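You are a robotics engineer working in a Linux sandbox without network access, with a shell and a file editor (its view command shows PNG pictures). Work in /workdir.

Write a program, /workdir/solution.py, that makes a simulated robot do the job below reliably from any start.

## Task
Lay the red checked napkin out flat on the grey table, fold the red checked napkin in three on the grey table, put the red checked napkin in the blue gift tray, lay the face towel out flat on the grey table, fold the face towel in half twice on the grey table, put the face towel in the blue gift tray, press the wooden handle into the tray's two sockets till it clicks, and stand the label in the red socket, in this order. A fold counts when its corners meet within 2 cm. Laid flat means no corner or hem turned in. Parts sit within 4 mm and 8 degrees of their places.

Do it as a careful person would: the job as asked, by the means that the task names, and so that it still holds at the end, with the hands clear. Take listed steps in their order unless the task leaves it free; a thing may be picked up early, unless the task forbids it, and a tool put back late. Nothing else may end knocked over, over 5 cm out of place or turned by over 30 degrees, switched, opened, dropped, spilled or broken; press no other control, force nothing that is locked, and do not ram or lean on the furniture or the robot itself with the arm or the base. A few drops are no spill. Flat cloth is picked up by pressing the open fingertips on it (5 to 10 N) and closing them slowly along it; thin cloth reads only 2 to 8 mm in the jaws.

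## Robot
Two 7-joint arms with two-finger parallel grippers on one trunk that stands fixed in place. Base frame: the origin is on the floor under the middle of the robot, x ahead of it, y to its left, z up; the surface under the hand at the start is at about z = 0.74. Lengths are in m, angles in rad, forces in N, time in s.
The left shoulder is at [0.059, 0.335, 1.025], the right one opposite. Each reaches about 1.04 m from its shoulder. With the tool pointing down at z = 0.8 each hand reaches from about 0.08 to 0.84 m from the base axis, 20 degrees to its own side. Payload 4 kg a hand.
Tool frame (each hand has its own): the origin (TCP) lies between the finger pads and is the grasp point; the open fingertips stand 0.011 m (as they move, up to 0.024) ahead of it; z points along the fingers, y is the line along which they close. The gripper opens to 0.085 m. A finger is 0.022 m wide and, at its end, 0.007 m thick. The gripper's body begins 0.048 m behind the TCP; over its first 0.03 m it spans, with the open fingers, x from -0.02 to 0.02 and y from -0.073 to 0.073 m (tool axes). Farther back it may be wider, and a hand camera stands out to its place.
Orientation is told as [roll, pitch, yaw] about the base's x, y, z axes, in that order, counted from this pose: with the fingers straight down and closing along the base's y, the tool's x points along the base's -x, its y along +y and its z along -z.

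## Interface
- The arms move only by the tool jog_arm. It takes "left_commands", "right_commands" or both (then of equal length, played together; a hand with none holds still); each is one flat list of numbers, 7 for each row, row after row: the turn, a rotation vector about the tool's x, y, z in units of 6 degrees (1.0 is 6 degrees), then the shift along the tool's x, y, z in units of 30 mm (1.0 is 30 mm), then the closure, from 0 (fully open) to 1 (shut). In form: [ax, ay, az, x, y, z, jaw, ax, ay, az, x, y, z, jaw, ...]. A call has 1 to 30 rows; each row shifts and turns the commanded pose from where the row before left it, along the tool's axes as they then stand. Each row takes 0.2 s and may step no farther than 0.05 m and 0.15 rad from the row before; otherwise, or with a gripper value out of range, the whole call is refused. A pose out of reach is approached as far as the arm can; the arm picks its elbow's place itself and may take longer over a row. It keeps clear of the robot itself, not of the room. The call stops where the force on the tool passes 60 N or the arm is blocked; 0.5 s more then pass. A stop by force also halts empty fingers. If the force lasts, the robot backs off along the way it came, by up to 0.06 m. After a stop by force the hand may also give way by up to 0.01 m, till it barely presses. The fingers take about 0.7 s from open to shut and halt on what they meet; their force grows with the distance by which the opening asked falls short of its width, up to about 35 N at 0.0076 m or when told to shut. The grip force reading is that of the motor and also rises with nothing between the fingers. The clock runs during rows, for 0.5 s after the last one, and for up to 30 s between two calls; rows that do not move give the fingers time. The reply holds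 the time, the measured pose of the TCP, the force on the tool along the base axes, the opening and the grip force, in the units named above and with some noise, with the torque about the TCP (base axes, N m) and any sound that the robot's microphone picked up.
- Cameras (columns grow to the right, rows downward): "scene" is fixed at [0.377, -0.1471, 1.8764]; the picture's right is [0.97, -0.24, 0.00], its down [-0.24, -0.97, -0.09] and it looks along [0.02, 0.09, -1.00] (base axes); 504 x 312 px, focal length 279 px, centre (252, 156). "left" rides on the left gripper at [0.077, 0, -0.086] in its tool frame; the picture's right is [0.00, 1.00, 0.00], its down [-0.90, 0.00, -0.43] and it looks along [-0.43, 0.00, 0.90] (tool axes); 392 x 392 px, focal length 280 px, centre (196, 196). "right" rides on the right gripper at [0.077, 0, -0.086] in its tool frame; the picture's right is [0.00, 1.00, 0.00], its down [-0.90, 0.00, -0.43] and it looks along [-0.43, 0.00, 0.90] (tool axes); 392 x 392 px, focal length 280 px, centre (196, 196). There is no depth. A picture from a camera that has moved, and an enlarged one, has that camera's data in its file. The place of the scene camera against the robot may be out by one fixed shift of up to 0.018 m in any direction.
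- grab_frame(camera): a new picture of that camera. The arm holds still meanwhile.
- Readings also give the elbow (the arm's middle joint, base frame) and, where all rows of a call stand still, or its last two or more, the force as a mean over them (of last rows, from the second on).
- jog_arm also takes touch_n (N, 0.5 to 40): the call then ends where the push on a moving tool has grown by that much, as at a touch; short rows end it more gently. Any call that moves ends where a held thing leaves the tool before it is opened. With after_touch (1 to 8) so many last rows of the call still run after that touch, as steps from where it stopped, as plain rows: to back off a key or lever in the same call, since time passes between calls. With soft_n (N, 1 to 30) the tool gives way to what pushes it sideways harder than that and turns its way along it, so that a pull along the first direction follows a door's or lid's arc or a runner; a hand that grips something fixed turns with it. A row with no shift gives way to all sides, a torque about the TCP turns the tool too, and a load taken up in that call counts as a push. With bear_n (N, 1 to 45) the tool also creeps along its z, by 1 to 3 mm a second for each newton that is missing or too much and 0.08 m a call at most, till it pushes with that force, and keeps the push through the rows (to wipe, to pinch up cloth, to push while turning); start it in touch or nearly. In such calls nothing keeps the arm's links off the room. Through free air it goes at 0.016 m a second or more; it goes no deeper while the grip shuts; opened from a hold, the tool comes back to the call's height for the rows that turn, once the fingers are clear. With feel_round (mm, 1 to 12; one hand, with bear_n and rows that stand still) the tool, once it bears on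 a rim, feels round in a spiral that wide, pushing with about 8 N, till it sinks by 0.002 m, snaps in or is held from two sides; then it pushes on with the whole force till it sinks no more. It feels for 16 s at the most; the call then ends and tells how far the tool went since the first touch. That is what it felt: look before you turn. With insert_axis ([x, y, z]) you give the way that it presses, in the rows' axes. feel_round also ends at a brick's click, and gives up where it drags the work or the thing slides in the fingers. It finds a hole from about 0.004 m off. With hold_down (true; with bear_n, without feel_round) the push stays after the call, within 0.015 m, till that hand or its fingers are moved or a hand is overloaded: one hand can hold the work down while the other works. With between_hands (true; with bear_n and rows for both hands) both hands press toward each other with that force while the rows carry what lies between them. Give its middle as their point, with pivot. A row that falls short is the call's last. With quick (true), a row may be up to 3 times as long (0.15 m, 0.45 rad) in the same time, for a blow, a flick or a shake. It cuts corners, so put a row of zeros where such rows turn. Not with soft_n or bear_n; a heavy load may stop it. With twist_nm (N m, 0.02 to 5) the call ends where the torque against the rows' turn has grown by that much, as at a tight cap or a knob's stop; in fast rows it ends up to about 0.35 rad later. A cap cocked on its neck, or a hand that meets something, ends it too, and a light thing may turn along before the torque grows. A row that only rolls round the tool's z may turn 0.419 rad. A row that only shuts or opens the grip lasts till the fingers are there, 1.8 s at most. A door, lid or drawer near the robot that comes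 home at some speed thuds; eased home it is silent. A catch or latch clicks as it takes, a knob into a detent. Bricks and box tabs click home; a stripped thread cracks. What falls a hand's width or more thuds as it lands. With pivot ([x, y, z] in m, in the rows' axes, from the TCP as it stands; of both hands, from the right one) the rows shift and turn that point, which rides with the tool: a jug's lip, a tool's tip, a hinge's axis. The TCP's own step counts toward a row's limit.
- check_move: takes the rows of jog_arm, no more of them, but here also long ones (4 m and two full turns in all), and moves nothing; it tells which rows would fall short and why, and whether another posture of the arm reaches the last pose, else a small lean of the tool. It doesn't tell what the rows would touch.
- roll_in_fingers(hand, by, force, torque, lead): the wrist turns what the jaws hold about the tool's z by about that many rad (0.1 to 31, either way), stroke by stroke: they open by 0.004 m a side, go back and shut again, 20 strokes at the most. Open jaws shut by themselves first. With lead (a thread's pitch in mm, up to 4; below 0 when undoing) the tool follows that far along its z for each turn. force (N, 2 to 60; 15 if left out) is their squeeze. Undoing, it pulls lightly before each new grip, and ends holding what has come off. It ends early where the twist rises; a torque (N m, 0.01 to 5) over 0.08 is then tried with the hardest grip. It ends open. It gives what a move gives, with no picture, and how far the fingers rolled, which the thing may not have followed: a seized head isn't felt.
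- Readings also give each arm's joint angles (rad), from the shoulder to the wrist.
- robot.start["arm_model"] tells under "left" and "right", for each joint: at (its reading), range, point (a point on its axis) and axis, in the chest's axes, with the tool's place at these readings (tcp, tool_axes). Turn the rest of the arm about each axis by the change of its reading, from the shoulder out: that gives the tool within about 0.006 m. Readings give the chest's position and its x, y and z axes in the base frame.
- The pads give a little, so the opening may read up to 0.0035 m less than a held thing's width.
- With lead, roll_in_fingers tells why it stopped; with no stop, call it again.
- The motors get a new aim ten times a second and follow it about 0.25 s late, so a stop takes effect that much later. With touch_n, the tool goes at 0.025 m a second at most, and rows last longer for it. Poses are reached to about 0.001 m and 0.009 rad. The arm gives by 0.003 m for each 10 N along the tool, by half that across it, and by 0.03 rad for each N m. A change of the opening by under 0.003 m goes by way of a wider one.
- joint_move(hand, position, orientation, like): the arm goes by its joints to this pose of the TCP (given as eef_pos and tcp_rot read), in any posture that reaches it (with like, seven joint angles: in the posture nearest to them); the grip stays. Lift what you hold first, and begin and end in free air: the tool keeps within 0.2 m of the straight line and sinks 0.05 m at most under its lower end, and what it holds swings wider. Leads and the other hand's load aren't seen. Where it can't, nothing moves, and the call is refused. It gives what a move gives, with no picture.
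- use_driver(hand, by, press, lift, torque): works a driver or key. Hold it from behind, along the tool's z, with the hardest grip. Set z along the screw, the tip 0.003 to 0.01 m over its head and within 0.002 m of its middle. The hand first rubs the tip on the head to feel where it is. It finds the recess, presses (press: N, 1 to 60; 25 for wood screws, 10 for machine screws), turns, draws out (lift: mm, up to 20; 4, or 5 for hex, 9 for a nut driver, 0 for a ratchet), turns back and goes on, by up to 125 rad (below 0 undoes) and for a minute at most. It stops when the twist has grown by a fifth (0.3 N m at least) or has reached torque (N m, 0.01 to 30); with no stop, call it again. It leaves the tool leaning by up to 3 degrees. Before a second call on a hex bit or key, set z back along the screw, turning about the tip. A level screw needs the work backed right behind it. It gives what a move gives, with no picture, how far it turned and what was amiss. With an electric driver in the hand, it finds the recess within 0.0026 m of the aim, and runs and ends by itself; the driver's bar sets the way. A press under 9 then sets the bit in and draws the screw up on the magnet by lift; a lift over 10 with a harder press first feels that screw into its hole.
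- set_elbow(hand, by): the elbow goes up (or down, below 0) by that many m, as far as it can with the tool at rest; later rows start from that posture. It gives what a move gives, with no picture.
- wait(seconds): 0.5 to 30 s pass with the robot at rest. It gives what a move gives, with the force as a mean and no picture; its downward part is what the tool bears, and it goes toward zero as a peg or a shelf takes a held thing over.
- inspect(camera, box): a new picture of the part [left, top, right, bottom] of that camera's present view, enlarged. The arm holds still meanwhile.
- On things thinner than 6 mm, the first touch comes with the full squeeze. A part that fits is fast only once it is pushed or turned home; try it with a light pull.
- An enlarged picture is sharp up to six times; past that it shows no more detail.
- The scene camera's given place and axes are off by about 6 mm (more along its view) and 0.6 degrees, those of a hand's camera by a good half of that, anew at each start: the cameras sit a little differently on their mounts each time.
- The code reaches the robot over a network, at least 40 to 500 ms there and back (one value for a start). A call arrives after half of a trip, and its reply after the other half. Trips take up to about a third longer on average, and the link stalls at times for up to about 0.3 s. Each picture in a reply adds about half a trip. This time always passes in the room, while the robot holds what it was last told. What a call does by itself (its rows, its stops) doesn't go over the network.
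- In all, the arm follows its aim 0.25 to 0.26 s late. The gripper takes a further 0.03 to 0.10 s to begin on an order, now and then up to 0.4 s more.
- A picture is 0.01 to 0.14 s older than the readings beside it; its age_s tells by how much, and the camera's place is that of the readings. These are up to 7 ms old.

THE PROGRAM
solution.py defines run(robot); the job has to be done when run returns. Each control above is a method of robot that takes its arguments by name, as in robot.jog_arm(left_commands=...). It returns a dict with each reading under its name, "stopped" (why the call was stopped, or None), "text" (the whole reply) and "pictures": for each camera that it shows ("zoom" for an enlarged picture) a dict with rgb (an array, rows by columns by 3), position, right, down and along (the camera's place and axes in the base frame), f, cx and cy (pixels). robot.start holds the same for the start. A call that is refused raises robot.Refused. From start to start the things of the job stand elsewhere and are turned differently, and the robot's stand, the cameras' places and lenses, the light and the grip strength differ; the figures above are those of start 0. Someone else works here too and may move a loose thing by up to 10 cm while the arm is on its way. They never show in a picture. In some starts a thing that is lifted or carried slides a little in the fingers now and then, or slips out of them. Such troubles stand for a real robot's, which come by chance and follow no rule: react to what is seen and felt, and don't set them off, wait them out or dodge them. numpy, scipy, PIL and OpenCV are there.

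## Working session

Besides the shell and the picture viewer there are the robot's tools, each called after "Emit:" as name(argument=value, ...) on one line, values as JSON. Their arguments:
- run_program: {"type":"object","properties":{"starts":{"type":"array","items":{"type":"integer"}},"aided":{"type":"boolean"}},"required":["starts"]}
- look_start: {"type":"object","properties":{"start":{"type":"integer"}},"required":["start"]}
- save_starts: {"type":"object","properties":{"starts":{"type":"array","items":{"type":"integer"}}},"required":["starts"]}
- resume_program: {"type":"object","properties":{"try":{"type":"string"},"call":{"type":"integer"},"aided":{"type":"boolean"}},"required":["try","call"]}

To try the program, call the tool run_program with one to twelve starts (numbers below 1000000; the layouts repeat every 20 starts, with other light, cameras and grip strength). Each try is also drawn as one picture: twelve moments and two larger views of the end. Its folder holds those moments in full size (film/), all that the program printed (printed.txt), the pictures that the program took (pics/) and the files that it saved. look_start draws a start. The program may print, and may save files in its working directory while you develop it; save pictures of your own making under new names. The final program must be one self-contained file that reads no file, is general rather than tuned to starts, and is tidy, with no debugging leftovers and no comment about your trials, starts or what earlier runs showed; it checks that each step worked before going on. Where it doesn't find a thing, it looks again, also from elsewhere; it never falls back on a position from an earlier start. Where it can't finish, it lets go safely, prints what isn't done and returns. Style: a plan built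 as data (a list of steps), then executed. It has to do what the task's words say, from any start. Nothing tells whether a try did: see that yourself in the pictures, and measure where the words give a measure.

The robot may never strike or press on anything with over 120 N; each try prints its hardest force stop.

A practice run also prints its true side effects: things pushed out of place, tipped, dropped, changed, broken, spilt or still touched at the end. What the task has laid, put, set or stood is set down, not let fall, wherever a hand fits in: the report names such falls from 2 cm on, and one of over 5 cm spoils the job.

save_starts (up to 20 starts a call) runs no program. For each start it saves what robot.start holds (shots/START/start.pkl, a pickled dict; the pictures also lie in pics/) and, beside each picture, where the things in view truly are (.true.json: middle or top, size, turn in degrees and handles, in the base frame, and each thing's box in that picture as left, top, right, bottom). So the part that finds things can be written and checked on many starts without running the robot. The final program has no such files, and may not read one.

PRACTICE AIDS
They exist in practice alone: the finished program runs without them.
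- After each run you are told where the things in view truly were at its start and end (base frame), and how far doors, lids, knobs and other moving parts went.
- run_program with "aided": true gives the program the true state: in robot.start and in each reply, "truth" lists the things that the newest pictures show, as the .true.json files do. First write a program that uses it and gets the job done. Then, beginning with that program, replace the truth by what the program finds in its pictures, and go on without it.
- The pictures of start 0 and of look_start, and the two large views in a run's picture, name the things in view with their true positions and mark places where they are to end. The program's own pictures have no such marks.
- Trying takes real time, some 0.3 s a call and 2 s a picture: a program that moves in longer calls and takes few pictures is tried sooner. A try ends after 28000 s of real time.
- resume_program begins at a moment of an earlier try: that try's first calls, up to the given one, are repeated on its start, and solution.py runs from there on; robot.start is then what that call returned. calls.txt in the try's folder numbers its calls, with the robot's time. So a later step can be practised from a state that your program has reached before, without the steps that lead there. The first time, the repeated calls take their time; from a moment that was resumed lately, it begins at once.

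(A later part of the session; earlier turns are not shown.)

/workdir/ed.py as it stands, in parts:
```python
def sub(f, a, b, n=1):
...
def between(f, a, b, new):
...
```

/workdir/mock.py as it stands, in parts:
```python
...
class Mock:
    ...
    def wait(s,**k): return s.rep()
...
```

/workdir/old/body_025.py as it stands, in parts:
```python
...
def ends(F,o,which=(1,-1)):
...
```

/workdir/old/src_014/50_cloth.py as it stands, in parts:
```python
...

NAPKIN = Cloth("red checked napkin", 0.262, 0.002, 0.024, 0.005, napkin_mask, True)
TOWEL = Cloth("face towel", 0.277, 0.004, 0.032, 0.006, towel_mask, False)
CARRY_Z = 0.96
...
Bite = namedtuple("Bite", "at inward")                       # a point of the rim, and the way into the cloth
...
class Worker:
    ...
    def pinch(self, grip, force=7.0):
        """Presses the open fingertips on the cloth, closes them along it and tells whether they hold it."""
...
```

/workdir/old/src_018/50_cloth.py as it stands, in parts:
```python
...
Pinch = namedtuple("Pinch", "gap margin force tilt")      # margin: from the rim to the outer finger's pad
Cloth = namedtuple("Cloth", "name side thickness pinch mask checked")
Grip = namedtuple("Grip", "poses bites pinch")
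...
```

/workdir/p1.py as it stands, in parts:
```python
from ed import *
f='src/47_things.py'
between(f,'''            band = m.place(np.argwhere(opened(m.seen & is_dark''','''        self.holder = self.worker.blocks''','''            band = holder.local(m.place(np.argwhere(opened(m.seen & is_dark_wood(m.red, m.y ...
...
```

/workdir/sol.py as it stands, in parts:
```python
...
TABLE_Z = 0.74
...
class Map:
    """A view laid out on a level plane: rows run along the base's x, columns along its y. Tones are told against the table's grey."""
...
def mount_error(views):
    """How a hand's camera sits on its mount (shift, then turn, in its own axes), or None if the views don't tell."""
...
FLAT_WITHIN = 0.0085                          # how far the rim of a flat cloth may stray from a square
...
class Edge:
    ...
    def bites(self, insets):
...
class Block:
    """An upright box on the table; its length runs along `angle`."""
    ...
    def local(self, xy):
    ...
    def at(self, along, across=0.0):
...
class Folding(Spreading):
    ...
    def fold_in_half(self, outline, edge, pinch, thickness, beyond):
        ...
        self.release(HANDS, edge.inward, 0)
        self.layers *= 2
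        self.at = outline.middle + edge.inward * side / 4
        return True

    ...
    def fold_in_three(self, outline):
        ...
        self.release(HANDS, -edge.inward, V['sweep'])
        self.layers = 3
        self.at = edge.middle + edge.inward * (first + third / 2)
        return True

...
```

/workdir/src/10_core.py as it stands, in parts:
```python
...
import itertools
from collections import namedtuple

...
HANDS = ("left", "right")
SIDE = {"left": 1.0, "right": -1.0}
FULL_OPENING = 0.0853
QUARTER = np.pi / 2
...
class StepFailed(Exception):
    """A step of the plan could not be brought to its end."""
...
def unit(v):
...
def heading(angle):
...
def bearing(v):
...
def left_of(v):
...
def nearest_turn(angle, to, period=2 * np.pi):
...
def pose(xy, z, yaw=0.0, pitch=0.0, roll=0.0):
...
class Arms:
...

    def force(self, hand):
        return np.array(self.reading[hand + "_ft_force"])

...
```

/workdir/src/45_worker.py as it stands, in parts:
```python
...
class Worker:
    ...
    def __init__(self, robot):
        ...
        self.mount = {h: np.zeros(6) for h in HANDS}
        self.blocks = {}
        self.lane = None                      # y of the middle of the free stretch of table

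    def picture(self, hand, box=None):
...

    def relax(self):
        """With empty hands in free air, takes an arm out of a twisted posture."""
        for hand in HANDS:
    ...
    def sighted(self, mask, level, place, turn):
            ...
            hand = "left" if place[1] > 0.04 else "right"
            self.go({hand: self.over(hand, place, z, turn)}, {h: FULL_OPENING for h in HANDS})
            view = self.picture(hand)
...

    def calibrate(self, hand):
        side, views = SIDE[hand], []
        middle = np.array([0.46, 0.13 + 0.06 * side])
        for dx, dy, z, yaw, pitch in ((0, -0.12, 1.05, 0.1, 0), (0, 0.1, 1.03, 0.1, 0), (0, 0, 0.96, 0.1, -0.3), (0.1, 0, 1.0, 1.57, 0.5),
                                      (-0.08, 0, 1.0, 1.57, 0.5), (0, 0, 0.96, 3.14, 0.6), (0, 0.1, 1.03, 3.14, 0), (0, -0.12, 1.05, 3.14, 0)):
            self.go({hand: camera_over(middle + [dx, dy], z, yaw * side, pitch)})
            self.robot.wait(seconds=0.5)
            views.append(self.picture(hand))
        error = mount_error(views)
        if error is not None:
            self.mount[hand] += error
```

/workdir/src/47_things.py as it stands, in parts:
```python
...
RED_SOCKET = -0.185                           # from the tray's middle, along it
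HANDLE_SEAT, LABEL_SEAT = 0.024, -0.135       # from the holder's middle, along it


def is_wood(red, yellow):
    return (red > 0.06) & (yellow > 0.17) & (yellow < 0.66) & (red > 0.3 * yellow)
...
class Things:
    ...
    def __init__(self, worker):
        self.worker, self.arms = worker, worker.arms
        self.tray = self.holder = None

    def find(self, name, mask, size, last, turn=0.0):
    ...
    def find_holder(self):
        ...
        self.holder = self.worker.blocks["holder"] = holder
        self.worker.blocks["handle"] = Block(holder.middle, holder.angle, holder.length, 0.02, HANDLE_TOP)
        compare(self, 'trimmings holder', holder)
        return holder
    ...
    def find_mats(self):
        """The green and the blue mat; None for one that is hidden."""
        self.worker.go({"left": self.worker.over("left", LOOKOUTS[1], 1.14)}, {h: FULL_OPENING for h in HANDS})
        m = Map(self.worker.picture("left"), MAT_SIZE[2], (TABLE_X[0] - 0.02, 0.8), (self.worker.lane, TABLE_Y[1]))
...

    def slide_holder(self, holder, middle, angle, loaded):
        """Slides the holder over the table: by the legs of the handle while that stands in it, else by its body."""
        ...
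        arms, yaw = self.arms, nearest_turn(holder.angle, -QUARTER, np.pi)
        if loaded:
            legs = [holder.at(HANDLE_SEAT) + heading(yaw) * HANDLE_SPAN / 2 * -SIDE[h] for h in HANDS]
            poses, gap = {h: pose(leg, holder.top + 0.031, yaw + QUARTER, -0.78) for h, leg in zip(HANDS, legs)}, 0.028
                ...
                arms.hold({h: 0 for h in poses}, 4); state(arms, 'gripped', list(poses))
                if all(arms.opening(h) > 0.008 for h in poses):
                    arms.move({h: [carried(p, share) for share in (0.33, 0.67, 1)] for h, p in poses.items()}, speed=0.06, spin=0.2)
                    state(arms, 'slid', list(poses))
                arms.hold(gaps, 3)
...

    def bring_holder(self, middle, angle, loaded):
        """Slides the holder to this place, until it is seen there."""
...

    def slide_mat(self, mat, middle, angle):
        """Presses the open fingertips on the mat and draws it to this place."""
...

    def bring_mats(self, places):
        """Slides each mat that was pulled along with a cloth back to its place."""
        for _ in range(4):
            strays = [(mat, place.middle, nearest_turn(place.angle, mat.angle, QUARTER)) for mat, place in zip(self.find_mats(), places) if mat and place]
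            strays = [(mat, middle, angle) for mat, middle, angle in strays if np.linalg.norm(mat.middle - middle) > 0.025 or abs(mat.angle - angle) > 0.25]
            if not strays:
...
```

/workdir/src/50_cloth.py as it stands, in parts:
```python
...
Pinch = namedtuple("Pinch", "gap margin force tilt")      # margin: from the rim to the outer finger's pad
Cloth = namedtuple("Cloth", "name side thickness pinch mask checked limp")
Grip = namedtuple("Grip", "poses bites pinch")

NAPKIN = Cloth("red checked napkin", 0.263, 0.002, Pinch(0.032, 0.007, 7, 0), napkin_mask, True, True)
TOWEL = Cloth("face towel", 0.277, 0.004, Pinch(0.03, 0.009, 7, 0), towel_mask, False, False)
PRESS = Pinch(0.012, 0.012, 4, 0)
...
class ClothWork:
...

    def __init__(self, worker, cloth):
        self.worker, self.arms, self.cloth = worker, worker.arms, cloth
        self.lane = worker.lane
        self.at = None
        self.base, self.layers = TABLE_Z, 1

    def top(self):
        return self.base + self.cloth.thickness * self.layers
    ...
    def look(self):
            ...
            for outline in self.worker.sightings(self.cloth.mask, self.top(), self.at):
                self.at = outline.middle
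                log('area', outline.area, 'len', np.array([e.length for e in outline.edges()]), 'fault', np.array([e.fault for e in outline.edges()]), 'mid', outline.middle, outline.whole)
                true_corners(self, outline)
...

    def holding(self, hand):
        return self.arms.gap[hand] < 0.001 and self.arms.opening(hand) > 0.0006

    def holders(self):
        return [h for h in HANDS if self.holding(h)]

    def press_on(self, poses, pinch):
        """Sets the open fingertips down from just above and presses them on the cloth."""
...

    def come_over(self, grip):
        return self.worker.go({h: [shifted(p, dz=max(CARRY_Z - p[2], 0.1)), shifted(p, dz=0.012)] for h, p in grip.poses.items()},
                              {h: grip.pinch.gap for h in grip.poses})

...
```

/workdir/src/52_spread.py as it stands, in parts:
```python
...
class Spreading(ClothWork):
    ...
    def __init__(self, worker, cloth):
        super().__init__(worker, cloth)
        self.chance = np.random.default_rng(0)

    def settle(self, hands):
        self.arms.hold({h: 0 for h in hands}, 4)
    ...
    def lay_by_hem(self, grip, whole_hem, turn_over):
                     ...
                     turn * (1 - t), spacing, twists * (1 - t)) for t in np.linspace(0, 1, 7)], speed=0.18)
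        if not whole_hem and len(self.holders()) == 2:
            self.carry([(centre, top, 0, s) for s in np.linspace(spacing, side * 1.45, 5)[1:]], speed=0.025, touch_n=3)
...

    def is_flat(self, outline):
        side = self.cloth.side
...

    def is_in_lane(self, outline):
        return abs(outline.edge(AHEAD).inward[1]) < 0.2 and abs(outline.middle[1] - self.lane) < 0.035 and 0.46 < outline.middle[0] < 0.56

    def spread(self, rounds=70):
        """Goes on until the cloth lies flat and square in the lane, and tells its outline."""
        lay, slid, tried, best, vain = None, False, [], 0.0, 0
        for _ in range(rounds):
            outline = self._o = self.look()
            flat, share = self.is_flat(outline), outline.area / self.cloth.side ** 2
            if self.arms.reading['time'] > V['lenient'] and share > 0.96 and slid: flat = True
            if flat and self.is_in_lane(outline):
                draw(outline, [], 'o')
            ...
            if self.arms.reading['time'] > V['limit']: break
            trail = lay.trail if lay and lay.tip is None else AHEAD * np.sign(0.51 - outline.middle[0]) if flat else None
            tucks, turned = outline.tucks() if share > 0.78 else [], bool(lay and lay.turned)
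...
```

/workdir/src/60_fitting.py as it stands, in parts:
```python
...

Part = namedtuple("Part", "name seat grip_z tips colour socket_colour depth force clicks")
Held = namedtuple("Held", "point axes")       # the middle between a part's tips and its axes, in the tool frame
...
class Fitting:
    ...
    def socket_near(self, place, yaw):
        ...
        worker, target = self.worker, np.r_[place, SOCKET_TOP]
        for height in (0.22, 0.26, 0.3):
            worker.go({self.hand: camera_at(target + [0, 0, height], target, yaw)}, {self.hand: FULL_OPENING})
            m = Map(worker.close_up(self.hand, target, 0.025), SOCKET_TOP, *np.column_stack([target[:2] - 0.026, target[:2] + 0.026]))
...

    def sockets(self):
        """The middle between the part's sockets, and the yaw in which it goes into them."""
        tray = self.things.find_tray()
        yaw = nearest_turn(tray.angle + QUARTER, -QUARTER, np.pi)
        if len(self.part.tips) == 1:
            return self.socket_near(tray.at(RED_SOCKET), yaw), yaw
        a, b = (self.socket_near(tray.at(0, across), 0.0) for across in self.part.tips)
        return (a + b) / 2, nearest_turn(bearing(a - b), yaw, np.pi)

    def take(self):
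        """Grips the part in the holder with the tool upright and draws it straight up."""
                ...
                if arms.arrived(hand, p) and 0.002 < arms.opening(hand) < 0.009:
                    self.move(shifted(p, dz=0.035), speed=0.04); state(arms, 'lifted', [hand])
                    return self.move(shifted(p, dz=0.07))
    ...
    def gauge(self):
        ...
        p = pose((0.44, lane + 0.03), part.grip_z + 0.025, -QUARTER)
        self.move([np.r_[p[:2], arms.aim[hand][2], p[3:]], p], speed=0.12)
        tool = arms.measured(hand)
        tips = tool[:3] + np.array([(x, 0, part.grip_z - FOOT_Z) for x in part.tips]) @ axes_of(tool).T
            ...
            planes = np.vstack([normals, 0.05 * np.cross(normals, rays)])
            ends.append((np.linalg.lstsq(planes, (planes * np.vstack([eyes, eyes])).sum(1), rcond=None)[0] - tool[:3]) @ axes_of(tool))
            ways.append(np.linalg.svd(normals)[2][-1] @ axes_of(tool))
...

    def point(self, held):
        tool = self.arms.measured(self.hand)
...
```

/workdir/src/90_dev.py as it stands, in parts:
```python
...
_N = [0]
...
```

View /workdir/tmp/m.png

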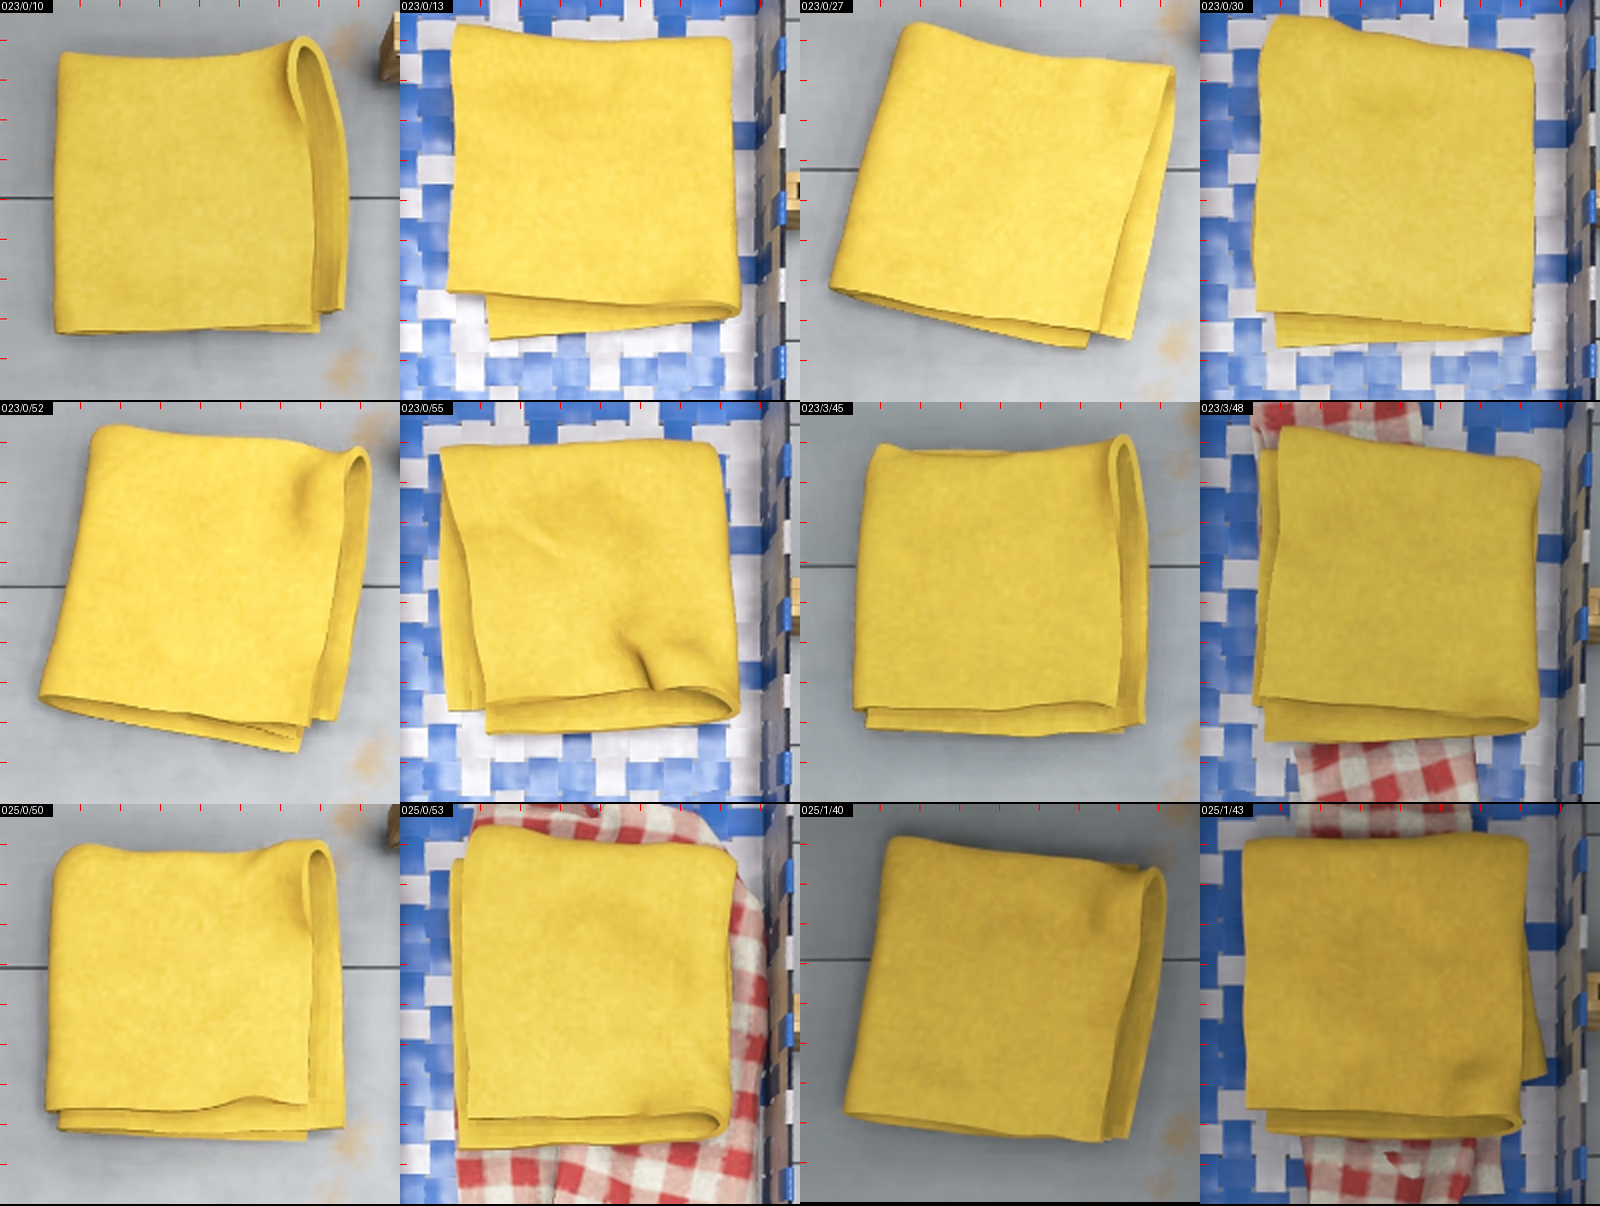

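```bash
cd /workdir && mkdir -p old/src_027 && cp src/* old/src_027/ && cp body.py old/body_027.py && python3 - <<'E'
from ed import *
# ---- core
sub('src/10_core.py','''    def force(self, hand):''','''    def holding(self, hand):
        return self.gap[hand] < 0.001 and self.opening(hand) > 0.0006

    def holders(self):
        return [h for h in HANDS if self.holding(h)]

    def force(self, hand):''')
# ---- worker
f='src/45_worker.py'
sub(f,'''self.go({hand: self.over(hand, place, z, turn)}, {h: FULL_OPENING for h in HANDS})''','''self.go({hand: self.over(hand, place, z, turn)}, self.spare_fingers())''')
sub(f,'''    def relax(self):
        """With empty hands in free air, takes an arm out of a twisted posture."""''','''    def spare_fingers(self):
        """The openings that take the fingers of each empty hand out of its camera's view."""
        return {h: FULL_OPENING for h in HANDS if not self.arms.holding(h)}

    def let_go(self):
        """Sets down whatever the hands hold, opens them and lifts them clear."""
        arms = self.arms
        if arms.holders():
            arms.move({h: shifted(arms.aim[h], dz=min(0.0, TABLE_Z + 0.035 - arms.aim[h][2])) for h in arms.holders()}, speed=0.025, touch_n=3)
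        arms.hold({h: max(0.04, arms.gap[h]) for h in HANDS})
        arms.move({h: shifted(p, dz=max(0.0, CARRY_Z - p[2])) for h, p in arms.aim.items()})

    def withdraw(self):
        self.let_go()
        self.go({h: self.parked(h) for h in HANDS}, self.spare_fingers())

    def relax(self):
        """Takes an arm out of a twisted posture."""''')
between(f,'    def calibrate(self, hand):',None,'''    def calibrate(self, hand):
        """Finds out how this hand's camera sits on its mount, from views of the same things from all sides."""
        side, views = SIDE[hand], []
        middle = np.array([0.46, 0.13 + 0.06 * side]) + self.chance.uniform(-0.015, 0.015, 2)
        for dx, dy, z, yaw, pitch in ((0, -0.12, 1.05, 0.1, 0), (0, 0.1, 1.03, 0.1, 0), (0, 0, 0.96, 0.1, -0.3), (0.1, 0, 1.0, 1.57, 0.5),
                                      (-0.08, 0, 1.0, 1.57, 0.5), (0, 0, 0.96, 3.14, 0.6), (0, 0.1, 1.03, 3.14, 0), (0, -0.12, 1.05, 3.14, 0)):
            self.go({hand: camera_over(middle + [dx, dy], z, yaw * side, pitch)})
            self.robot.wait(seconds=0.5)
            views.append(self.picture(hand))
        error = mount_error(views)
        if error is None:
            raise StepFailed("the %s camera's views have too little in common" % hand)
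        self.mount[hand] += error
''')
sub(f,'''        self.blocks = {}
''','''        self.blocks = {}
        self.chance = np.random.default_rng(0)
''')
# ---- things
f='src/47_things.py'
sub(f,'''HANDLE_SEAT, LABEL_SEAT = 0.024, -0.135       # from the holder's middle, along it
''','''HANDLE_SEAT, LABEL_SEAT = 0.024, -0.135       # from the holder's middle, along it
LANE_OFFSET = 0.29                            # from the tray's middle to that of the free table beside it
HOLDER_AWAY, HOLDER_AT_HAND = 0.765, 0.61     # x at which the holder leaves room for a cloth, and at which it is in easy reach
''')
sub(f,'''        self.tray = self.holder = None
''','''        self.tray = self.holder = self.holder_home = None
        self.mat_homes = []
        self.loaded = True                    # whether the handle stands in the holder
''')
sub(f,'''        self.worker.blocks["handle"] = Block(holder.middle, holder.angle, holder.length, 0.02, HANDLE_TOP)
''','''        self.worker.blocks["handle"] = Block(holder.middle, holder.angle, holder.length, 0.02, HANDLE_TOP if self.loaded else holder.top)
''')
sub(f,'''1.14)}, {h: FULL_OPENING for h in HANDS})''','''1.14)}, self.worker.spare_fingers())''')
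sub(f,'''    def slide_holder(self, holder, middle, angle, loaded):''','''    def survey(self):
        self.worker.lane = self.find_tray().middle[1] + LANE_OFFSET
        self.find_caddy()
        self.mat_homes = self.find_mats()

    def slide_holder(self, holder, middle, angle):''')
sub(f,'''        if loaded:
            legs''','''        if self.loaded:
            legs''')
sub(f,'''                if all(arms.opening(h) > 0.008 for h in poses):
''','''                if all(arms.opening(h) > 0.008 for h in poses):
                    self.holder_home = self.holder_home or holder
''')
between(f,'    def bring_holder(','    def slide_mat(','''    def bring_holder(self, middle, angle):
        """Slides the holder to this place, until it is seen there."""
        for _ in range(5):
            holder = self.find_holder()
            angle = nearest_turn(angle, holder.angle, np.pi)
            if np.linalg.norm(holder.middle - middle) < 0.012 and abs(holder.angle - angle) < 0.08:
                return
            self.slide_holder(holder, middle, angle)
            self.holder = Block(middle, angle, *HOLDER_SIZE)
        raise StepFailed("the holder does not slide to where it should")

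    def holder_to(self, x):
        self.bring_holder(np.array([x, self.worker.lane + 0.015]), QUARTER)

    def holder_back(self):
        if self.holder_home:
            self.bring_holder(self.holder_home.middle, self.holder_home.angle)

''')
sub(f,'def bring_mats(self, places):','def mats_back(self):')
sub(f,'''for mat, place in zip(self.find_mats(), places) if mat and place]''','''
                      for mat, place in zip(self.find_mats(), self.mat_homes) if mat and place]''')
sub(f,"QUARTER)) \n","QUARTER))\n")
sub(f,"- middle) > 0.025 or","- middle) > V['mat'] or")
# ---- cloth
f='src/50_cloth.py'
sub(f,'''    def __init__(self, worker, cloth):
        self.worker, self.arms, self.cloth = worker, worker.arms, cloth
        self.lane = worker.lane
        self.at = None
        self.base, self.layers = TABLE_Z, 1
''','''    def __init__(self, things, cloth):
        self.things, self.worker, self.arms, self.cloth = things, things.worker, things.arms, cloth
        self.at = LOOKOUTS[1]                 # where to look first
        self.outline = None                   # as last seen, till a hand comes near
        self.base, self.layers = TABLE_Z, 1

    @property
    def lane(self):
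        return self.worker.lane
''')
sub(f,"                self.at = outline.middle\n","                self.outline, self.at = outline, outline.middle\n")
between(f,'    def holding(self, hand):','    def press_on(','')
sub(f,'''    def come_over(self, grip):
''','''    def come_over(self, grip):
        self.outline = None
''')
import re
for f in ('src/50_cloth.py','src/52_spread.py'):
    s=open(f).read().replace('self.holding(','arms.holding(').replace('self.holders()','arms.holders()').replace('self.chance','self.worker.chance'); open(f,'w').write(s)
f='src/52_spread.py'
between(f,'    def __init__(self, worker, cloth):','    def settle(','')
between(f,'    def is_flat(self','    def is_in_lane(','''    def is_flat(self, outline, slack):
        side = self.cloth.side
        return outline.area > (0.97 - 5 * slack) * side ** 2 and all(
            abs(e.length - side) < 0.01 + slack and e.fault < FLAT_WITHIN + slack for e in outline.edges())

''')
sub(f,'''    def spread(self, rounds=70):
        """Goes on until the cloth lies flat and square in the lane, and tells its outline."""''','''    def spread(self):
        """Goes on until the cloth is seen to lie flat and square in the lane."""''')
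sub(f,'''        for _ in range(rounds):
            outline = self._o = self.look()
            flat, share = self.is_flat(outline), outline.area / self.cloth.side ** 2
            if self.arms.reading['time'] > V['lenient'] and share > 0.96 and slid: flat = True
''','''        for count in range(80):
            outline = self._o = self.outline or self.look()
            flat, share = self.is_flat(outline, np.interp(count, [20, 60], [0, 0.003])), outline.area / self.cloth.side ** 2
''')
sub(f,'''                self.base, self.layers = TABLE_Z, 1
                return outline
''','''                self.base, self.layers = TABLE_Z, 1
                return
''')
sub(f,'''            trail = lay.trail if''','''            self.outline = None
            trail = lay.trail if''')
E
cat > src/54_fold.py <<'E'


Fold = namedtuple("Fold", "edge pinch thickness offset parts")      # offset: where the edge lands, from its opposite one

RIDGE = 0.018                                 # how high a pinch stands up between the fingers
HEM_SCOOP = Pinch(0.055, -0.006, 8, 0.13)     # the outer finger stands on the table and sweeps up all the layers
STRIP_SCOOP = Pinch(0.05, -0.004, 8, 0.08)
SQUARE_SCOOP = Pinch(0.05, -0.008, 8, 0.25)
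# The inner layer of a second fold comes out too long; the first fold shifts it, so that both its ends share the excess.
FIRST_FOLD = Fold(AHEAD, TOWEL.pinch, 0.0006, (0.002, -0.008), (2, 1))
SECOND_FOLD = Fold(LEFT, HEM_SCOOP, 0.0055, (-0.004, 0.004), (2, 2))


class Folding(Spreading):
    """Folds a flat cloth and brings it into the tray."""

    parts = (1, 1)                            # into how many parts the folds divide the cloth's two sides

    def check_shape(self, parts, slack=0.0):
        """Looks at the cloth, which has to lie as the rectangle that these folds make."""
        edges = sorted(self.look().edges(), key=lambda e: e.length)
        errors = [e.length - self.cloth.side / n - 0.002 for e, n in zip(edges, np.repeat(parts, 2))]
        draw(self.outline, [], 'o'); log('#shape', parts, np.round(np.array(errors) * 1000), round(max(e.fault for e in edges) * 1000)); record(self, parts)
        if max(*np.abs(errors), *(e.fault for e in edges)) > 0.017 + slack:
            raise StepFailed("the corners of the %s do not meet" % self.cloth.name)
        self.parts = parts

    def pick_up(self, grip_for, thickness):
        """Pinches the cloth with the grip chosen for its outline, and tells both. A vain pinch leaves it as it lay."""
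        for _ in range(3):
            if self.outline is None:
                self.check_shape(self.parts)
            outline, grip = self.outline, grip_for(self.outline)
            if grip is None:
                break
            log('fold', tuple(grip.pinch), np.round(list(grip.poses.values()), 2).tolist())
            if self.take(grip, 2, thickness):
                return outline, grip
            if self.arms.holders():
                self.press_open(grip, self.arms.holders())
            self.let_go(grip.poses)
        raise StepFailed("the %s is not to be pinched with all its layers" % self.cloth.name)

    def bear(self, paths, **options):
        """Moves the hands that hold the cloth."""
        reply = self.arms.move(paths, **options)
        if reply["stopped"] or not all(map(self.arms.holding, paths)):
            state(self.arms, 'hang', list(paths))
            self.at = tips_of(self.arms.aim[next(iter(paths))])[:2]
            raise StepFailed("the %s slipped out of the fingers" % self.cloth.name)

    def glide(self, grip, lines, path, speed=0.08):
        """Goes through (way, height) along each hand's line (start, direction)."""
        self.bear({h: [fingertips_at(start + way * s, TABLE_Z + z, *grip.poses[h][3:5]) for s, z in path]
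                   for h, (start, way) in lines.items()}, speed=speed)

    def lines_across(self, outline, edge, grip, offset=(0, 0)):
        """For each hand, the line from its place on this edge to the matching place on the opposite one."""
        lines = {}
        for hand, bite in grip.bites.items():
            start, end = (min((b.at for b in e.bites(0.0155)), key=lambda at: abs((at - bite.at) @ edge.way))
                          for e in (edge, outline.edge(edge.inward)))
            lines[hand] = start, (end + 1.2 * np.array(offset) - start) / self.cloth.side
        return lines

    def release(self, outward, sweep):
        """Opens the fingers of both hands, and lets the inner ones tip the standing fold outward."""
        arms = self.arms
        state(arms, 'down')
        arms.hold({h: 0.02 if sweep else 0.05 for h in HANDS})
        if sweep:
            arms.move({h: shifted(arms.aim[h], *(outward * sweep)) for h in HANDS}, speed=0.05)
        middle = np.mean([arms.aim[h][:2] for h in HANDS], axis=0)
        arms.move({h: [shifted(arms.aim[h], dz=0.05), shifted(arms.aim[h], *(0.03 * unit(arms.aim[h][:2] - middle)), 0.14)] for h in HANDS})

    def fold_in_half(self, fold):
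        side, level = self.cloth.side, self.cloth.thickness * self.layers * 2
        radius = side / 2 - fold.pinch.margin - fold.pinch.gap
        outline, grip = self.pick_up(lambda o: self.steady_grip(o.edge(fold.edge).bites(0.014), fold.pinch, -2 * radius * fold.edge), fold.thickness)
        edge = outline.edge(fold.edge)
        self.glide(grip, self.lines_across(outline, edge, grip, V.get(fold.parts, fold.offset)),
                   [(side / 2 - radius * np.cos(t), level + max(0.004, 0.7 * radius * np.sin(t))) for t in np.linspace(0, np.pi, 9)[1:]])
        self.release(edge.inward, 0)
        self.layers *= 2
        self.at = outline.middle + edge.inward * side / 4
        self.check_shape(fold.parts)

    def hem_below(self, hand, start, way):
        """How far along this line the cloth on the table begins, seen from the hand that holds its upper part."""
        here = tips_of(self.arms.aim[hand])[:2]
        m = Map(self.worker.picture(hand), TABLE_Z + 0.002, (here[0] - 0.13, here[0] + 0.13), (here[1] - 0.13, here[1] + 0.13))
        points = m.place(np.argwhere(self.cloth.mask(m))) - start
        aside = np.abs(points @ left_of(unit(way)))
        firsts = [(points[np.abs(aside - d) < 0.001] @ way).min(initial=1.0) / (way @ way) for d in np.arange(0.016, 0.06, 0.002)]
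        return float(np.percentile(firsts, 35))

    def fold_in_three(self):
        """Lifts the cloth at a third of its length, lays the long part out and folds back over it with the short part tucked in."""
        third = self.cloth.side / 3
        drop = third - RIDGE
        outline, grip = self.pick_up(lambda o: self.steady_grip(o.edge(AHEAD).bites(0.014), Pinch(2 * RIDGE, drop, 7, 0), -0.07 * AHEAD), 0.0006)
        edge = outline.edge(AHEAD)
        lines, first = self.lines_across(outline, edge, grip), edge.middle[0] - 0.535
        self.glide(grip, lines, [(third + RIDGE, 0.06), (first, third + drop + 0.014)], 0.1)
        self.settle(HANDS)
        self.glide(grip, lines, [(first + 0.004, third + drop + 0.004), (first + third + 0.016, drop), (first + 0.045, 0.052)], 0.06)
        hems = {h: np.clip(self.hem_below(h, *lines[h]), first - 0.03, first + 0.02) for h in HANDS}
        log('# hems', np.array(list(hems.values())) - first)
        lines = {h: (start + way * hems[h], way) for h, (start, way) in lines.items()}
        self.glide(grip, lines, [(RIDGE + 0.012, 0.03), (RIDGE, 3 * self.cloth.thickness + 0.003)], 0.06)
        self.release(-edge.inward, 0.025)
        self.layers = 3
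        self.at = edge.middle + edge.inward * (first + third / 2)
        self.check_shape((3, 1))

    def check_in_tray(self, tray, floor):
        self.at, self.base = tray.middle, floor
        self.check_shape(self.parts, 0.005)
        tray = self.things.find_tray()
        if (np.abs(tray.local(self.outline.ring)) > [tray.length / 2, tray.width / 2]).any():
            raise StepFailed("the %s hangs over the tray's rim" % self.cloth.name)

    def strip_into_tray(self):
        """Lets the strip hang from both hands by its closed edge, turns it to run along the tray and lays it across the floor."""
        def turn_for(outline):
            return nearest_turn(tray.angle - bearing(outline.edge(AHEAD).way), QUARTER, np.pi)

        arms, tray = self.arms, self.things.find_tray()
        outline, grip = self.pick_up(lambda o: self.steady_grip(o.edge(AHEAD).bites(0.02), STRIP_SCOOP, -0.15 * LEFT, turn_for(o) + 0.3), 0.0026)
        edge, turn = outline.edge(AHEAD), turn_for(outline)
        left, right = (tips_of(arms.aim[h])[:2] for h in HANDS)
        middle, half = (left + right) / 2, (left - right) / 2
        drop, outward = self.cloth.side / 3 - grip.pinch.gap - grip.pinch.margin + 0.003, -heading(bearing(edge.inward) + turn)
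        touch, high = tray.at(-0.015) - outward * 0.047, tray.top + drop + 0.05
        stations = [(middle + edge.inward * 0.03, 0, TABLE_Z + drop + 0.01), (middle + edge.inward * 0.03, 0, high)]
        stations += [(middle + (touch - middle) * t ** 2, t, high) for t in np.linspace(0, 1, 7)[1:]]
        stations += [(touch, 1, TRAY_FLOOR + drop + 0.025), (touch + outward * (drop + 0.012), 1, TRAY_FLOOR + 0.022),
                     (touch + outward * (drop + 0.02), 1, TRAY_FLOOR + 0.011)]
        paths = {h: [self.worker.reaching(h, centre + SIDE[h] * (np.linalg.norm(half) - 0.001) * heading(bearing(half) + turn * t), z,
                                          arms.aim[h][3] + turn * t, arms.aim[h][4] * (1 - t)) for centre, t, z in stations] for h in HANDS}
        self.bear({h: p[:-2] for h, p in paths.items()}, speed=0.12, spin=0.45)
        state(arms, 'hang')
        self.settle(HANDS)
        arms.move({h: p[-2:] for h, p in paths.items()}, speed=0.06)
        self.release(outward, 0.025)
        arms.move({"left": shifted(arms.aim["left"], 0, 0.2, 0.06), "right": shifted(arms.aim["right"], dz=0.1)})
        self.check_in_tray(tray, TRAY_FLOOR)

    def square_into_tray(self):
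        """Lets the folded cloth hang by its last crease and lays it along the tray, on top of what lies there."""
        arms, hand, tray, floor = self.arms, "right", self.things.find_tray(), TRAY_FLOOR + 0.008
        outline, grip = self.pick_up(lambda o: self.one_hand_grip(Bite(o.edge(LEFT).middle, o.edge(LEFT).inward), SQUARE_SCOOP, [hand]), 0.008)
        here, inward, length = arms.aim[hand], outline.edge(LEFT).inward, outline.edge(AHEAD).length
        drop, yaw = length - grip.pinch.gap - grip.pinch.margin, nearest_turn(tray.angle - QUARTER, -0.9, np.pi)
        start, along = tips_of(here)[:2], -self.inner_side(grip, hand) * heading(yaw + QUARTER)
        touch = tray.middle - along * (length / 2 + 0.005)
        path = [fingertips_at(start + inward * drop * (1 - np.cos(t)) * 0.7, TABLE_Z + 0.02 + drop * np.sin(t), here[3]) for t in (0.5, 1, QUARTER)]
        path += [shifted(path[-1], dz=0.075), fingertips_at(touch, TABLE_Z + drop + 0.095, yaw), fingertips_at(touch, floor + drop + 0.03, yaw)]
        self.bear({hand: path}, speed=0.12, spin=0.6)
        state(arms, 'hang', [hand])
        self.settle([hand])
        level = floor + self.layers * self.cloth.thickness
        arms.move({hand: [fingertips_at(touch + along * (drop + 0.015) * np.sin(t), level + (floor + drop + 0.03 - level) * (1 - t / QUARTER), yaw)
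                          for t in np.linspace(0, QUARTER, 6)[1:]]}, speed=0.07)
        state(arms, 'down', [hand])
        self.work_fingers(grip, [hand], grip.pinch.gap)
        arms.move({hand: shifted(arms.aim[hand], dz=0.15)})
        self.check_in_tray(tray, floor)
E
python3 - <<'E'
import sys; sys.path.insert(0,'/workdir')
from ed import *
import os; os.chdir('/workdir')
sub('src/54_fold.py','''    parts = (1, 1)                            # into how many parts the folds divide the cloth's two sides

''','')
sub('src/50_cloth.py','''        self.base, self.layers = TABLE_Z, 1

    @property''','''        self.base = TABLE_Z
        self.parts = (1, 1)                   # into how many parts the folds divide its two sides

    @property
    def layers(self):
        return self.parts[0] * self.parts[1]

    @property''')
s=open('src/52_spread.py').read().replace('self.base, self.layers = TABLE_Z, 1','self.base, self.parts = TABLE_Z, (1, 1)'); open('src/52_spread.py','w').write(s)
f='src/54_fold.py'
sub(f,'''    def check_shape(self, parts, slack=0.0):
        """Looks at the cloth, which has to lie as the rectangle that these folds make."""''','''    def check_shape(self, slack=0.0):
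        """Looks at the cloth, which has to lie as the rectangle that its folds make."""''')
sub(f,'np.repeat(parts, 2)','np.repeat(self.parts, 2)')
sub(f,"log('#shape', parts,","log('#shape', self.parts,"); sub(f,"record(self, parts)","record(self)")
sub(f,"        self.parts = parts\n","")
sub(f,"self.check_shape(self.parts)","self.check_shape()")
sub(f,"self.check_shape(self.parts, 0.005)","self.check_shape(0.005)")
sub(f,'''        self.layers *= 2
        self.at = outline.middle + edge.inward * side / 4
        self.check_shape(fold.parts)''','''        self.parts, self.at = fold.parts, outline.middle + edge.inward * side / 4
        self.check_shape()''')
sub(f,'''        self.layers = 3
        self.at = edge.middle + edge.inward * (first + third / 2)
        self.check_shape((3, 1))''','''        self.parts, self.at = (3, 1), edge.middle + edge.inward * (first + third / 2)
        self.check_shape()''')
sub('src/50_cloth.py','"name side thickness pinch mask checked limp"','"name side thickness pinch mask checked"')
sub('src/50_cloth.py','napkin_mask, True, True)','napkin_mask, True)'); sub('src/50_cloth.py','towel_mask, False, False)','towel_mask, False)')

# ---- fitting
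f='src/60_fitting.py'
between(f,'Part = namedtuple','FOOT_Z','''Part = namedtuple("Part", "name seat grip_z tips radius colour socket_colour depth forces")
Held = namedtuple("Held", "point axes")       # the middle between a part's tips and its axes, in the tool frame

HANDLE = Part("wooden handle", HANDLE_SEAT, 0.886, (-HANDLE_SPAN / 2, HANDLE_SPAN / 2), 0.006, is_dark_wood, is_wood, 0.03, (20, 30, 40))
LABEL = Part("label", LABEL_SEAT, 0.826, (0.0,), 0.0025, is_stick, is_red, 0.022, (4,))
FEELS = [np.zeros(2)] + [r * heading(QUARTER + k * np.pi + turn) for r in (0.0017, 0.0033) for turn in (0, 1.05, -1.05) for k in (0, 1)]
''')
sub(f,'''        for height in (0.22, 0.26, 0.3):
            worker.go({self.hand: camera_at(target + [0, 0, height], target, yaw)}, {self.hand: FULL_OPENING})''','''        past_part = np.r_[0.045 * heading(yaw + QUARTER), 0.07] * self.arms.holding(self.hand)
        for height in (0.22, 0.26, 0.3):
            worker.go({self.hand: camera_at(target + past_part + [0, 0, height], target, yaw)}, worker.spare_fingers())''')
between(f,'    def sockets(self):','    def take(self):','''    def sockets(self):
        """The places of the part's sockets, and the yaw in which it goes into them."""
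        tray = self.things.find_tray()
        yaw = nearest_turn(tray.angle + QUARTER, -QUARTER, np.pi)
        if len(self.part.tips) == 1:
            return [self.socket_near(tray.at(RED_SOCKET), yaw)], yaw
        a, b = (self.socket_near(tray.at(0, across), 0.0) for across in self.part.tips)
        return [a, b], nearest_turn(bearing(a - b), yaw, np.pi)

''')
sub(f,'''                    self.move(shifted(p, dz=0.035), speed=0.04);''','''                    self.things.loaded = False
                    self.move(shifted(p, dz=0.035), speed=0.04);''')
sub(f,'''        self.move([np.r_[p[:2], arms.aim[hand][2], p[3:]], p], speed=0.12)
''','''        self.move([np.r_[p[:2], arms.aim[hand][2], p[3:]], p], speed=0.12)
''')
sub(f,'''            ends.append((np.linalg.lstsq(planes, (planes * np.vstack([eyes, eyes])).sum(1), rcond=None)[0] - tool[:3]) @ axes_of(tool))''','''            through = np.vstack([eyes, eyes + [part.radius * unit(ray * [1, 1, 0]) for ray in rays]])
            ends.append((np.linalg.lstsq(planes, (planes * through).sum(1), rcond=None)[0] - tool[:3]) @ axes_of(tool))''')
between(f,'    def point(self, held):',None,'''    def depth(self, held):
        """How far the tips are below the sockets' tops."""
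        tool = self.arms.measured(self.hand)
        return SOCKET_TOP - (tool[:3] + axes_of(tool) @ held.point)[2]

    def rise(self, held):
        self.move(shifted(self.arms.aim[self.hand], dz=self.depth(held) + 0.045), speed=0.06)

    def feel_in(self, held, middle, yaw):
        """Feels for the sockets with light touches round their place; tells whether the tips went in."""
        arms, hand = self.arms, self.hand
        axes = axes_of(pose(middle, 0, yaw)) @ held.axes.T
        p = pose_of(axes, np.r_[middle, SOCKET_TOP + 0.009] - axes @ held.point, yaw)
        self.rise(held)
        high = arms.aim[hand][2]
        self.move([np.r_[p[0], arms.aim[hand][1], high, p[3:]], np.r_[p[:2], high, p[3:]], p], speed=0.12)
        for offset in FEELS:
            for _ in range(2):
                self.move(arms.aim[hand] + np.clip(shifted(p, *offset) - arms.measured(hand), -0.015, 0.015))
            log('miss', (arms.measured(hand)[:3] + axes_of(arms.measured(hand)) @ held.point - [*middle, SOCKET_TOP]) * 1000, nearest_turn(arms.measured(hand)[3] - p[3], 0))
            self.move(shifted(arms.aim[hand], dz=-0.016 - self.part.depth), speed=0.015, touch_n=3)
            log('depth', self.depth(held), arms.force(hand), [l for l in arms.reading["text"].split("\\n") if 'heard' in l])
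            if self.depth(held) > 0.006:
                return bool(arms.reading["stopped"])
        return False

    def press_home(self, held):
        """Presses harder and harder until it clicks; tells whether the part is home."""
        for force in self.part.forces:
            if "snap" in self.arms.reading["text"]:
                break
            self.arms.hold({self.hand: 0}, 8, bear_n=force)
            log('pressed', force, self.depth(held), self.arms.force(self.hand), [l for l in self.arms.reading["text"].split("\\n") if 'heard' in l])
        return "snap" in self.arms.reading["text"] or self.depth(held) > self.part.depth - 0.005

    def is_seen_in(self, socket):
        """Whether a shaft of the part is seen to stand in this socket."""
        worker, target = self.worker, np.r_[socket, SOCKET_TOP]
        outward = unit(socket - self.things.tray.middle)
        for turn in (0.6, -0.6, 1.2, -1.2):
            eye = target + np.r_[0.12 * heading(bearing(outward) + turn), 0.26]
            if eye[0] > 0.25 and worker.go({self.hand: camera_at(eye, target, -QUARTER)}, worker.spare_fingers()):
                view = worker.close_up(self.hand, target - 0.012 * DOWN, 0.035)
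                shaft = shaft_in(view, target, self.part.colour)
                log('seen in', turn, shaft and (np.linalg.norm(np.cross(shaft[1], target - view.eye)), shaft[0][2]))
                if shaft and np.linalg.norm(np.cross(shaft[1], target - view.eye)) < 0.009 and abs(shaft[0][2]) < 0.14:
                    return True
        return False

    def fit(self):
        arms, hand = self.arms, self.hand
        for _ in range(4):
            sockets, yaw = self.sockets()
            if not arms.holding(hand):
                self.take()
            held = self.gauge()
            if self.feel_in(held, np.mean(sockets, axis=0), yaw):
                home = self.press_home(held)
                arms.hold({hand: 0.035})
                arms.move({hand: shifted(arms.aim[hand], dz=0.13)})
                if home and all(map(self.is_seen_in, sockets)):
                    return
                break
            self.rise(held)
        raise StepFailed("the %s does not go home" % self.part.name)
''')
E
cat > src/70_plan.py <<'E'


# ------------------------------------------------------------------ the plan

# After a failure the job goes on `back` steps earlier; a `tidy` step is also taken when the job is given up.
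Step = namedtuple("Step", "name action tries back tidy", defaults=(2, 0, False))


def plan_for(worker):
    things = Things(worker)
    napkin, towel = Folding(things, NAPKIN), Folding(things, TOWEL)
    return [
        Step("calibrate the left camera", lambda: worker.calibrate("left"), 3),
        Step("calibrate the right camera", lambda: worker.calibrate("right"), 3),
        Step("survey the table", things.survey),
        Step("slide the holder out of the way", lambda: things.holder_to(HOLDER_AWAY)),
        Step("lay the red checked napkin out flat", napkin.spread),
        Step("fold the red checked napkin in three", napkin.fold_in_three, 8, 1),
        Step("put the red checked napkin in the tray", napkin.strip_into_tray, 6, 2),
        Step("lay the face towel out flat", towel.spread),
        Step("fold the face towel in half", lambda: towel.fold_in_half(FIRST_FOLD), 8, 1),
        Step("fold the face towel in half again", lambda: towel.fold_in_half(SECOND_FOLD), 8, 2),
        Step("put the face towel in the tray", towel.square_into_tray, 5, 3),
        Step("slide the holder within reach", lambda: things.holder_to(HOLDER_AT_HAND)),
        Step("press the wooden handle into the tray's sockets", Fitting(things, HANDLE).fit),
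        Step("stand the label in the red socket", Fitting(things, LABEL).fit),
        Step("slide the holder back to its place", things.holder_back, tidy=True),
        Step("slide the mats back to their places", things.mats_back, tidy=True),
        Step("take the hands clear", worker.withdraw, tidy=True),
    ]


def attempt(worker, step):
    """Takes the step and tells whether it worked; if not, the hands end up empty and clear."""
    try:
        log('#step', round(worker.arms.reading['time']), step.name)
        step.action()
        return True
    except (StepFailed, worker.robot.Refused) as trouble:
        print("Could not %s: %s." % (step.name, trouble))
        log('#failed', trouble)
        worker.let_go()
        return False


def run(robot):
    worker = Worker(robot)
    plan, position, failures = plan_for(worker), 0, Counter()
    plan = adjusted(worker, plan)
    while position < len(plan):
        step = plan[position]
        if attempt(worker, step):
            position += 1
            continue
        failures[step] += 1
        if failures[step] >= step.tries or worker.arms.reading["time"] > V['limit']:
            undone = [step] + [s for s in plan[position + 1:] if not (s.tidy and attempt(worker, s))]
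            print("Not done: %s." % "; ".join(s.name for s in undone))
            return
        position -= step.back
    log('#end', worker.arms.reading['time'])
E
sed -i 's/^from collections import namedtuple/from collections import Counter, namedtuple/' src/10_core.py
cat >> src/90_dev.py <<'E'
def oblique(F,xy,outward,hand,yaw,tag,r=0.05,z=0.75,d=0.22,h=0.2):
    W=F.worker; t=np.r_[xy,z]
    W.go({hand:camera_at(t+np.r_[unit(outward)*d,h],t,yaw)},{hand:FULL_OPENING})
    W.close_up(hand,t,r); log('#'+tag,_N[0])
def record(F):
    o=F.outline; log('#top',_N[0])
    if not V.get('record'): return
    if F.parts==(2,2) and F.base==TABLE_Z:
        oblique(F,min(o.edge(-LEFT).ends,key=lambda p:p[0]),-LEFT-0.5*AHEAD,'right',-0.3,'stack',0.04)
    elif F.parts==(2,2):
        oblique(F,max(o.edge(-AHEAD).ends,key=lambda p:p[1]),-AHEAD+0.3*LEFT,'right',-1.57,'stack',0.04,0.76,d=0.15,h=0.22)
    elif F.parts==(3,1) and F.base==TABLE_Z:
        for s in (1,-1): oblique(F,o.edge(s*LEFT).middle,s*LEFT,'left' if s>0 else 'right',0.5*s,'end',0.06,d=0.22 if s>0 else 0.17,h=0.2)
    elif F.parts==(3,1):
        for s in (1,-1): oblique(F,o.edge(s*AHEAD).middle,s*AHEAD+0.3*LEFT,'right',-1.57,'end',0.06,0.75,d=0.1,h=0.26)
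E
cat > body.py <<'E'
def adjusted(W, plan):
    V.update(limit=2000, mat=0.025)
    cached_calibration(W)
    T=plan[2].action.__self__
    def mats():
        m=T.find_mats()[1]; T.slide_mat(m,m.middle+[0.02,0.03],m.angle+0.1); T.find_mats()
    return plan[2:4]+plan[11:]
run=guarded(run)
E
./build.sh body.py; grep -n "layers" src/*.py; cat mock.py | head -60
```

```text
src/50_cloth.py:47:    def layers(self):
src/50_cloth.py:55:        return self.base + self.cloth.thickness * self.layers
src/54_fold.py:6:HEM_SCOOP = Pinch(0.055, -0.006, 8, 0.13)     # the outer finger stands on the table and sweeps up all the layers
src/54_fold.py:39:        raise StepFailed("the %s is not to be pinched with all its layers" % self.cloth.name)
src/54_fold.py:74:        side, level = self.cloth.side, self.cloth.thickness * self.layers * 2
src/54_fold.py:157:        level = floor + self.layers * self.cloth.thickness
src/90_dev.py:82:    elif o is not None and F.layers>1:
"""Dry run: replays kinematics only, with stored pictures, to catch coding errors."""
import sys,pickle,numpy as np,os,glob,runpy,json
from scipy.spatial.transform import Rotation as R
class Refused(Exception): pass
D=np.diag([-1.,1,-1])
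class Mock:
    Refused=Refused
    def __init__(s,k,views):
        s.start=pickle.load(open(f'/workdir/shots/{k}/start.pkl','rb')); s.r={a:b for a,b in s.start.items() if a!='pictures'}
        T=json.load(open(glob.glob(f'/workdir/shots/{k}/pics/*scene.true.json')[0])); s.start['truth']=s.r['truth']=T
        s.views=views; s.n=0; s.k=0
    def rep(s,**k): return dict(s.r,stopped=None,text='',pictures={},**k)
    def jog_arm(s,**k):
        for h in ('left','right'):
            if h+'_commands' not in k: continue
            rows=np.reshape(k[h+'_commands'],(-1,7)); assert 0<len(rows)<=30
            p=np.array(s.r[h+'_eef_pos']); M=R.from_euler('xyz',s.r[h+'_tcp_rot']).as_matrix()@D; q=3 if k.get('quick') else 1
            for r in rows:
                assert np.linalg.norm(r[3:6])*.03<=.05*q and np.linalg.norm(r[:3])*.10472<=.15*q and 0<=r[6]<=1,(h,r)
                p=p+M@r[3:6]*.03; M=M@R.from_rotvec(r[:3]*.10472).as_matrix()
            s.r[h+'_eef_pos']=p.tolist(); s.r[h+'_tcp_rot']=R.from_matrix(M@D).as_euler('xyz').tolist(); s.r[h+'_opening']=max(0.009,0.0853*(1-r[6]))
        return s.rep()
    def wait(s,**k): return s.rep()
    def grab_frame(s,camera):
        r=s.rep()
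        if camera=='scene': r['pictures']={'scene':s.start['pictures']['scene']}; return r
        s.k+=1; r['pictures']={camera:s.pic()}; return r
    def pic(s):
        v=pickle.load(open(s.views[s.k%len(s.views)],'rb'))[0]
        return dict(rgb=v['rgb'],position=v['eye'],right=v['axes'][:,0],down=v['axes'][:,1],along=v['axes'][:,2],f=v['f'],cx=v['centre'][0]+.5,cy=v['centre'][1]+.5)
    def inspect(s,camera,box):
        r=s.rep(); r['pictures']={'zoom':s.pic()}; return r
views=[os.path.abspath(f) for f in sys.argv[2:]]
os.makedirs('/tmp/mock',exist_ok=True); os.chdir('/tmp/mock'); [os.remove(f) for f in glob.glob('*')]
G={'__name__':'sol'}; exec(compile(open('/workdir/solution.py').read(),'solution.py','exec'),G)
if os.environ.get('FLAT'): G['Spreading'].is_flat=G['Spreading'].is_in_lane=lambda s,o:True
G['run'](Mock(int(sys.argv[1]),views))
```

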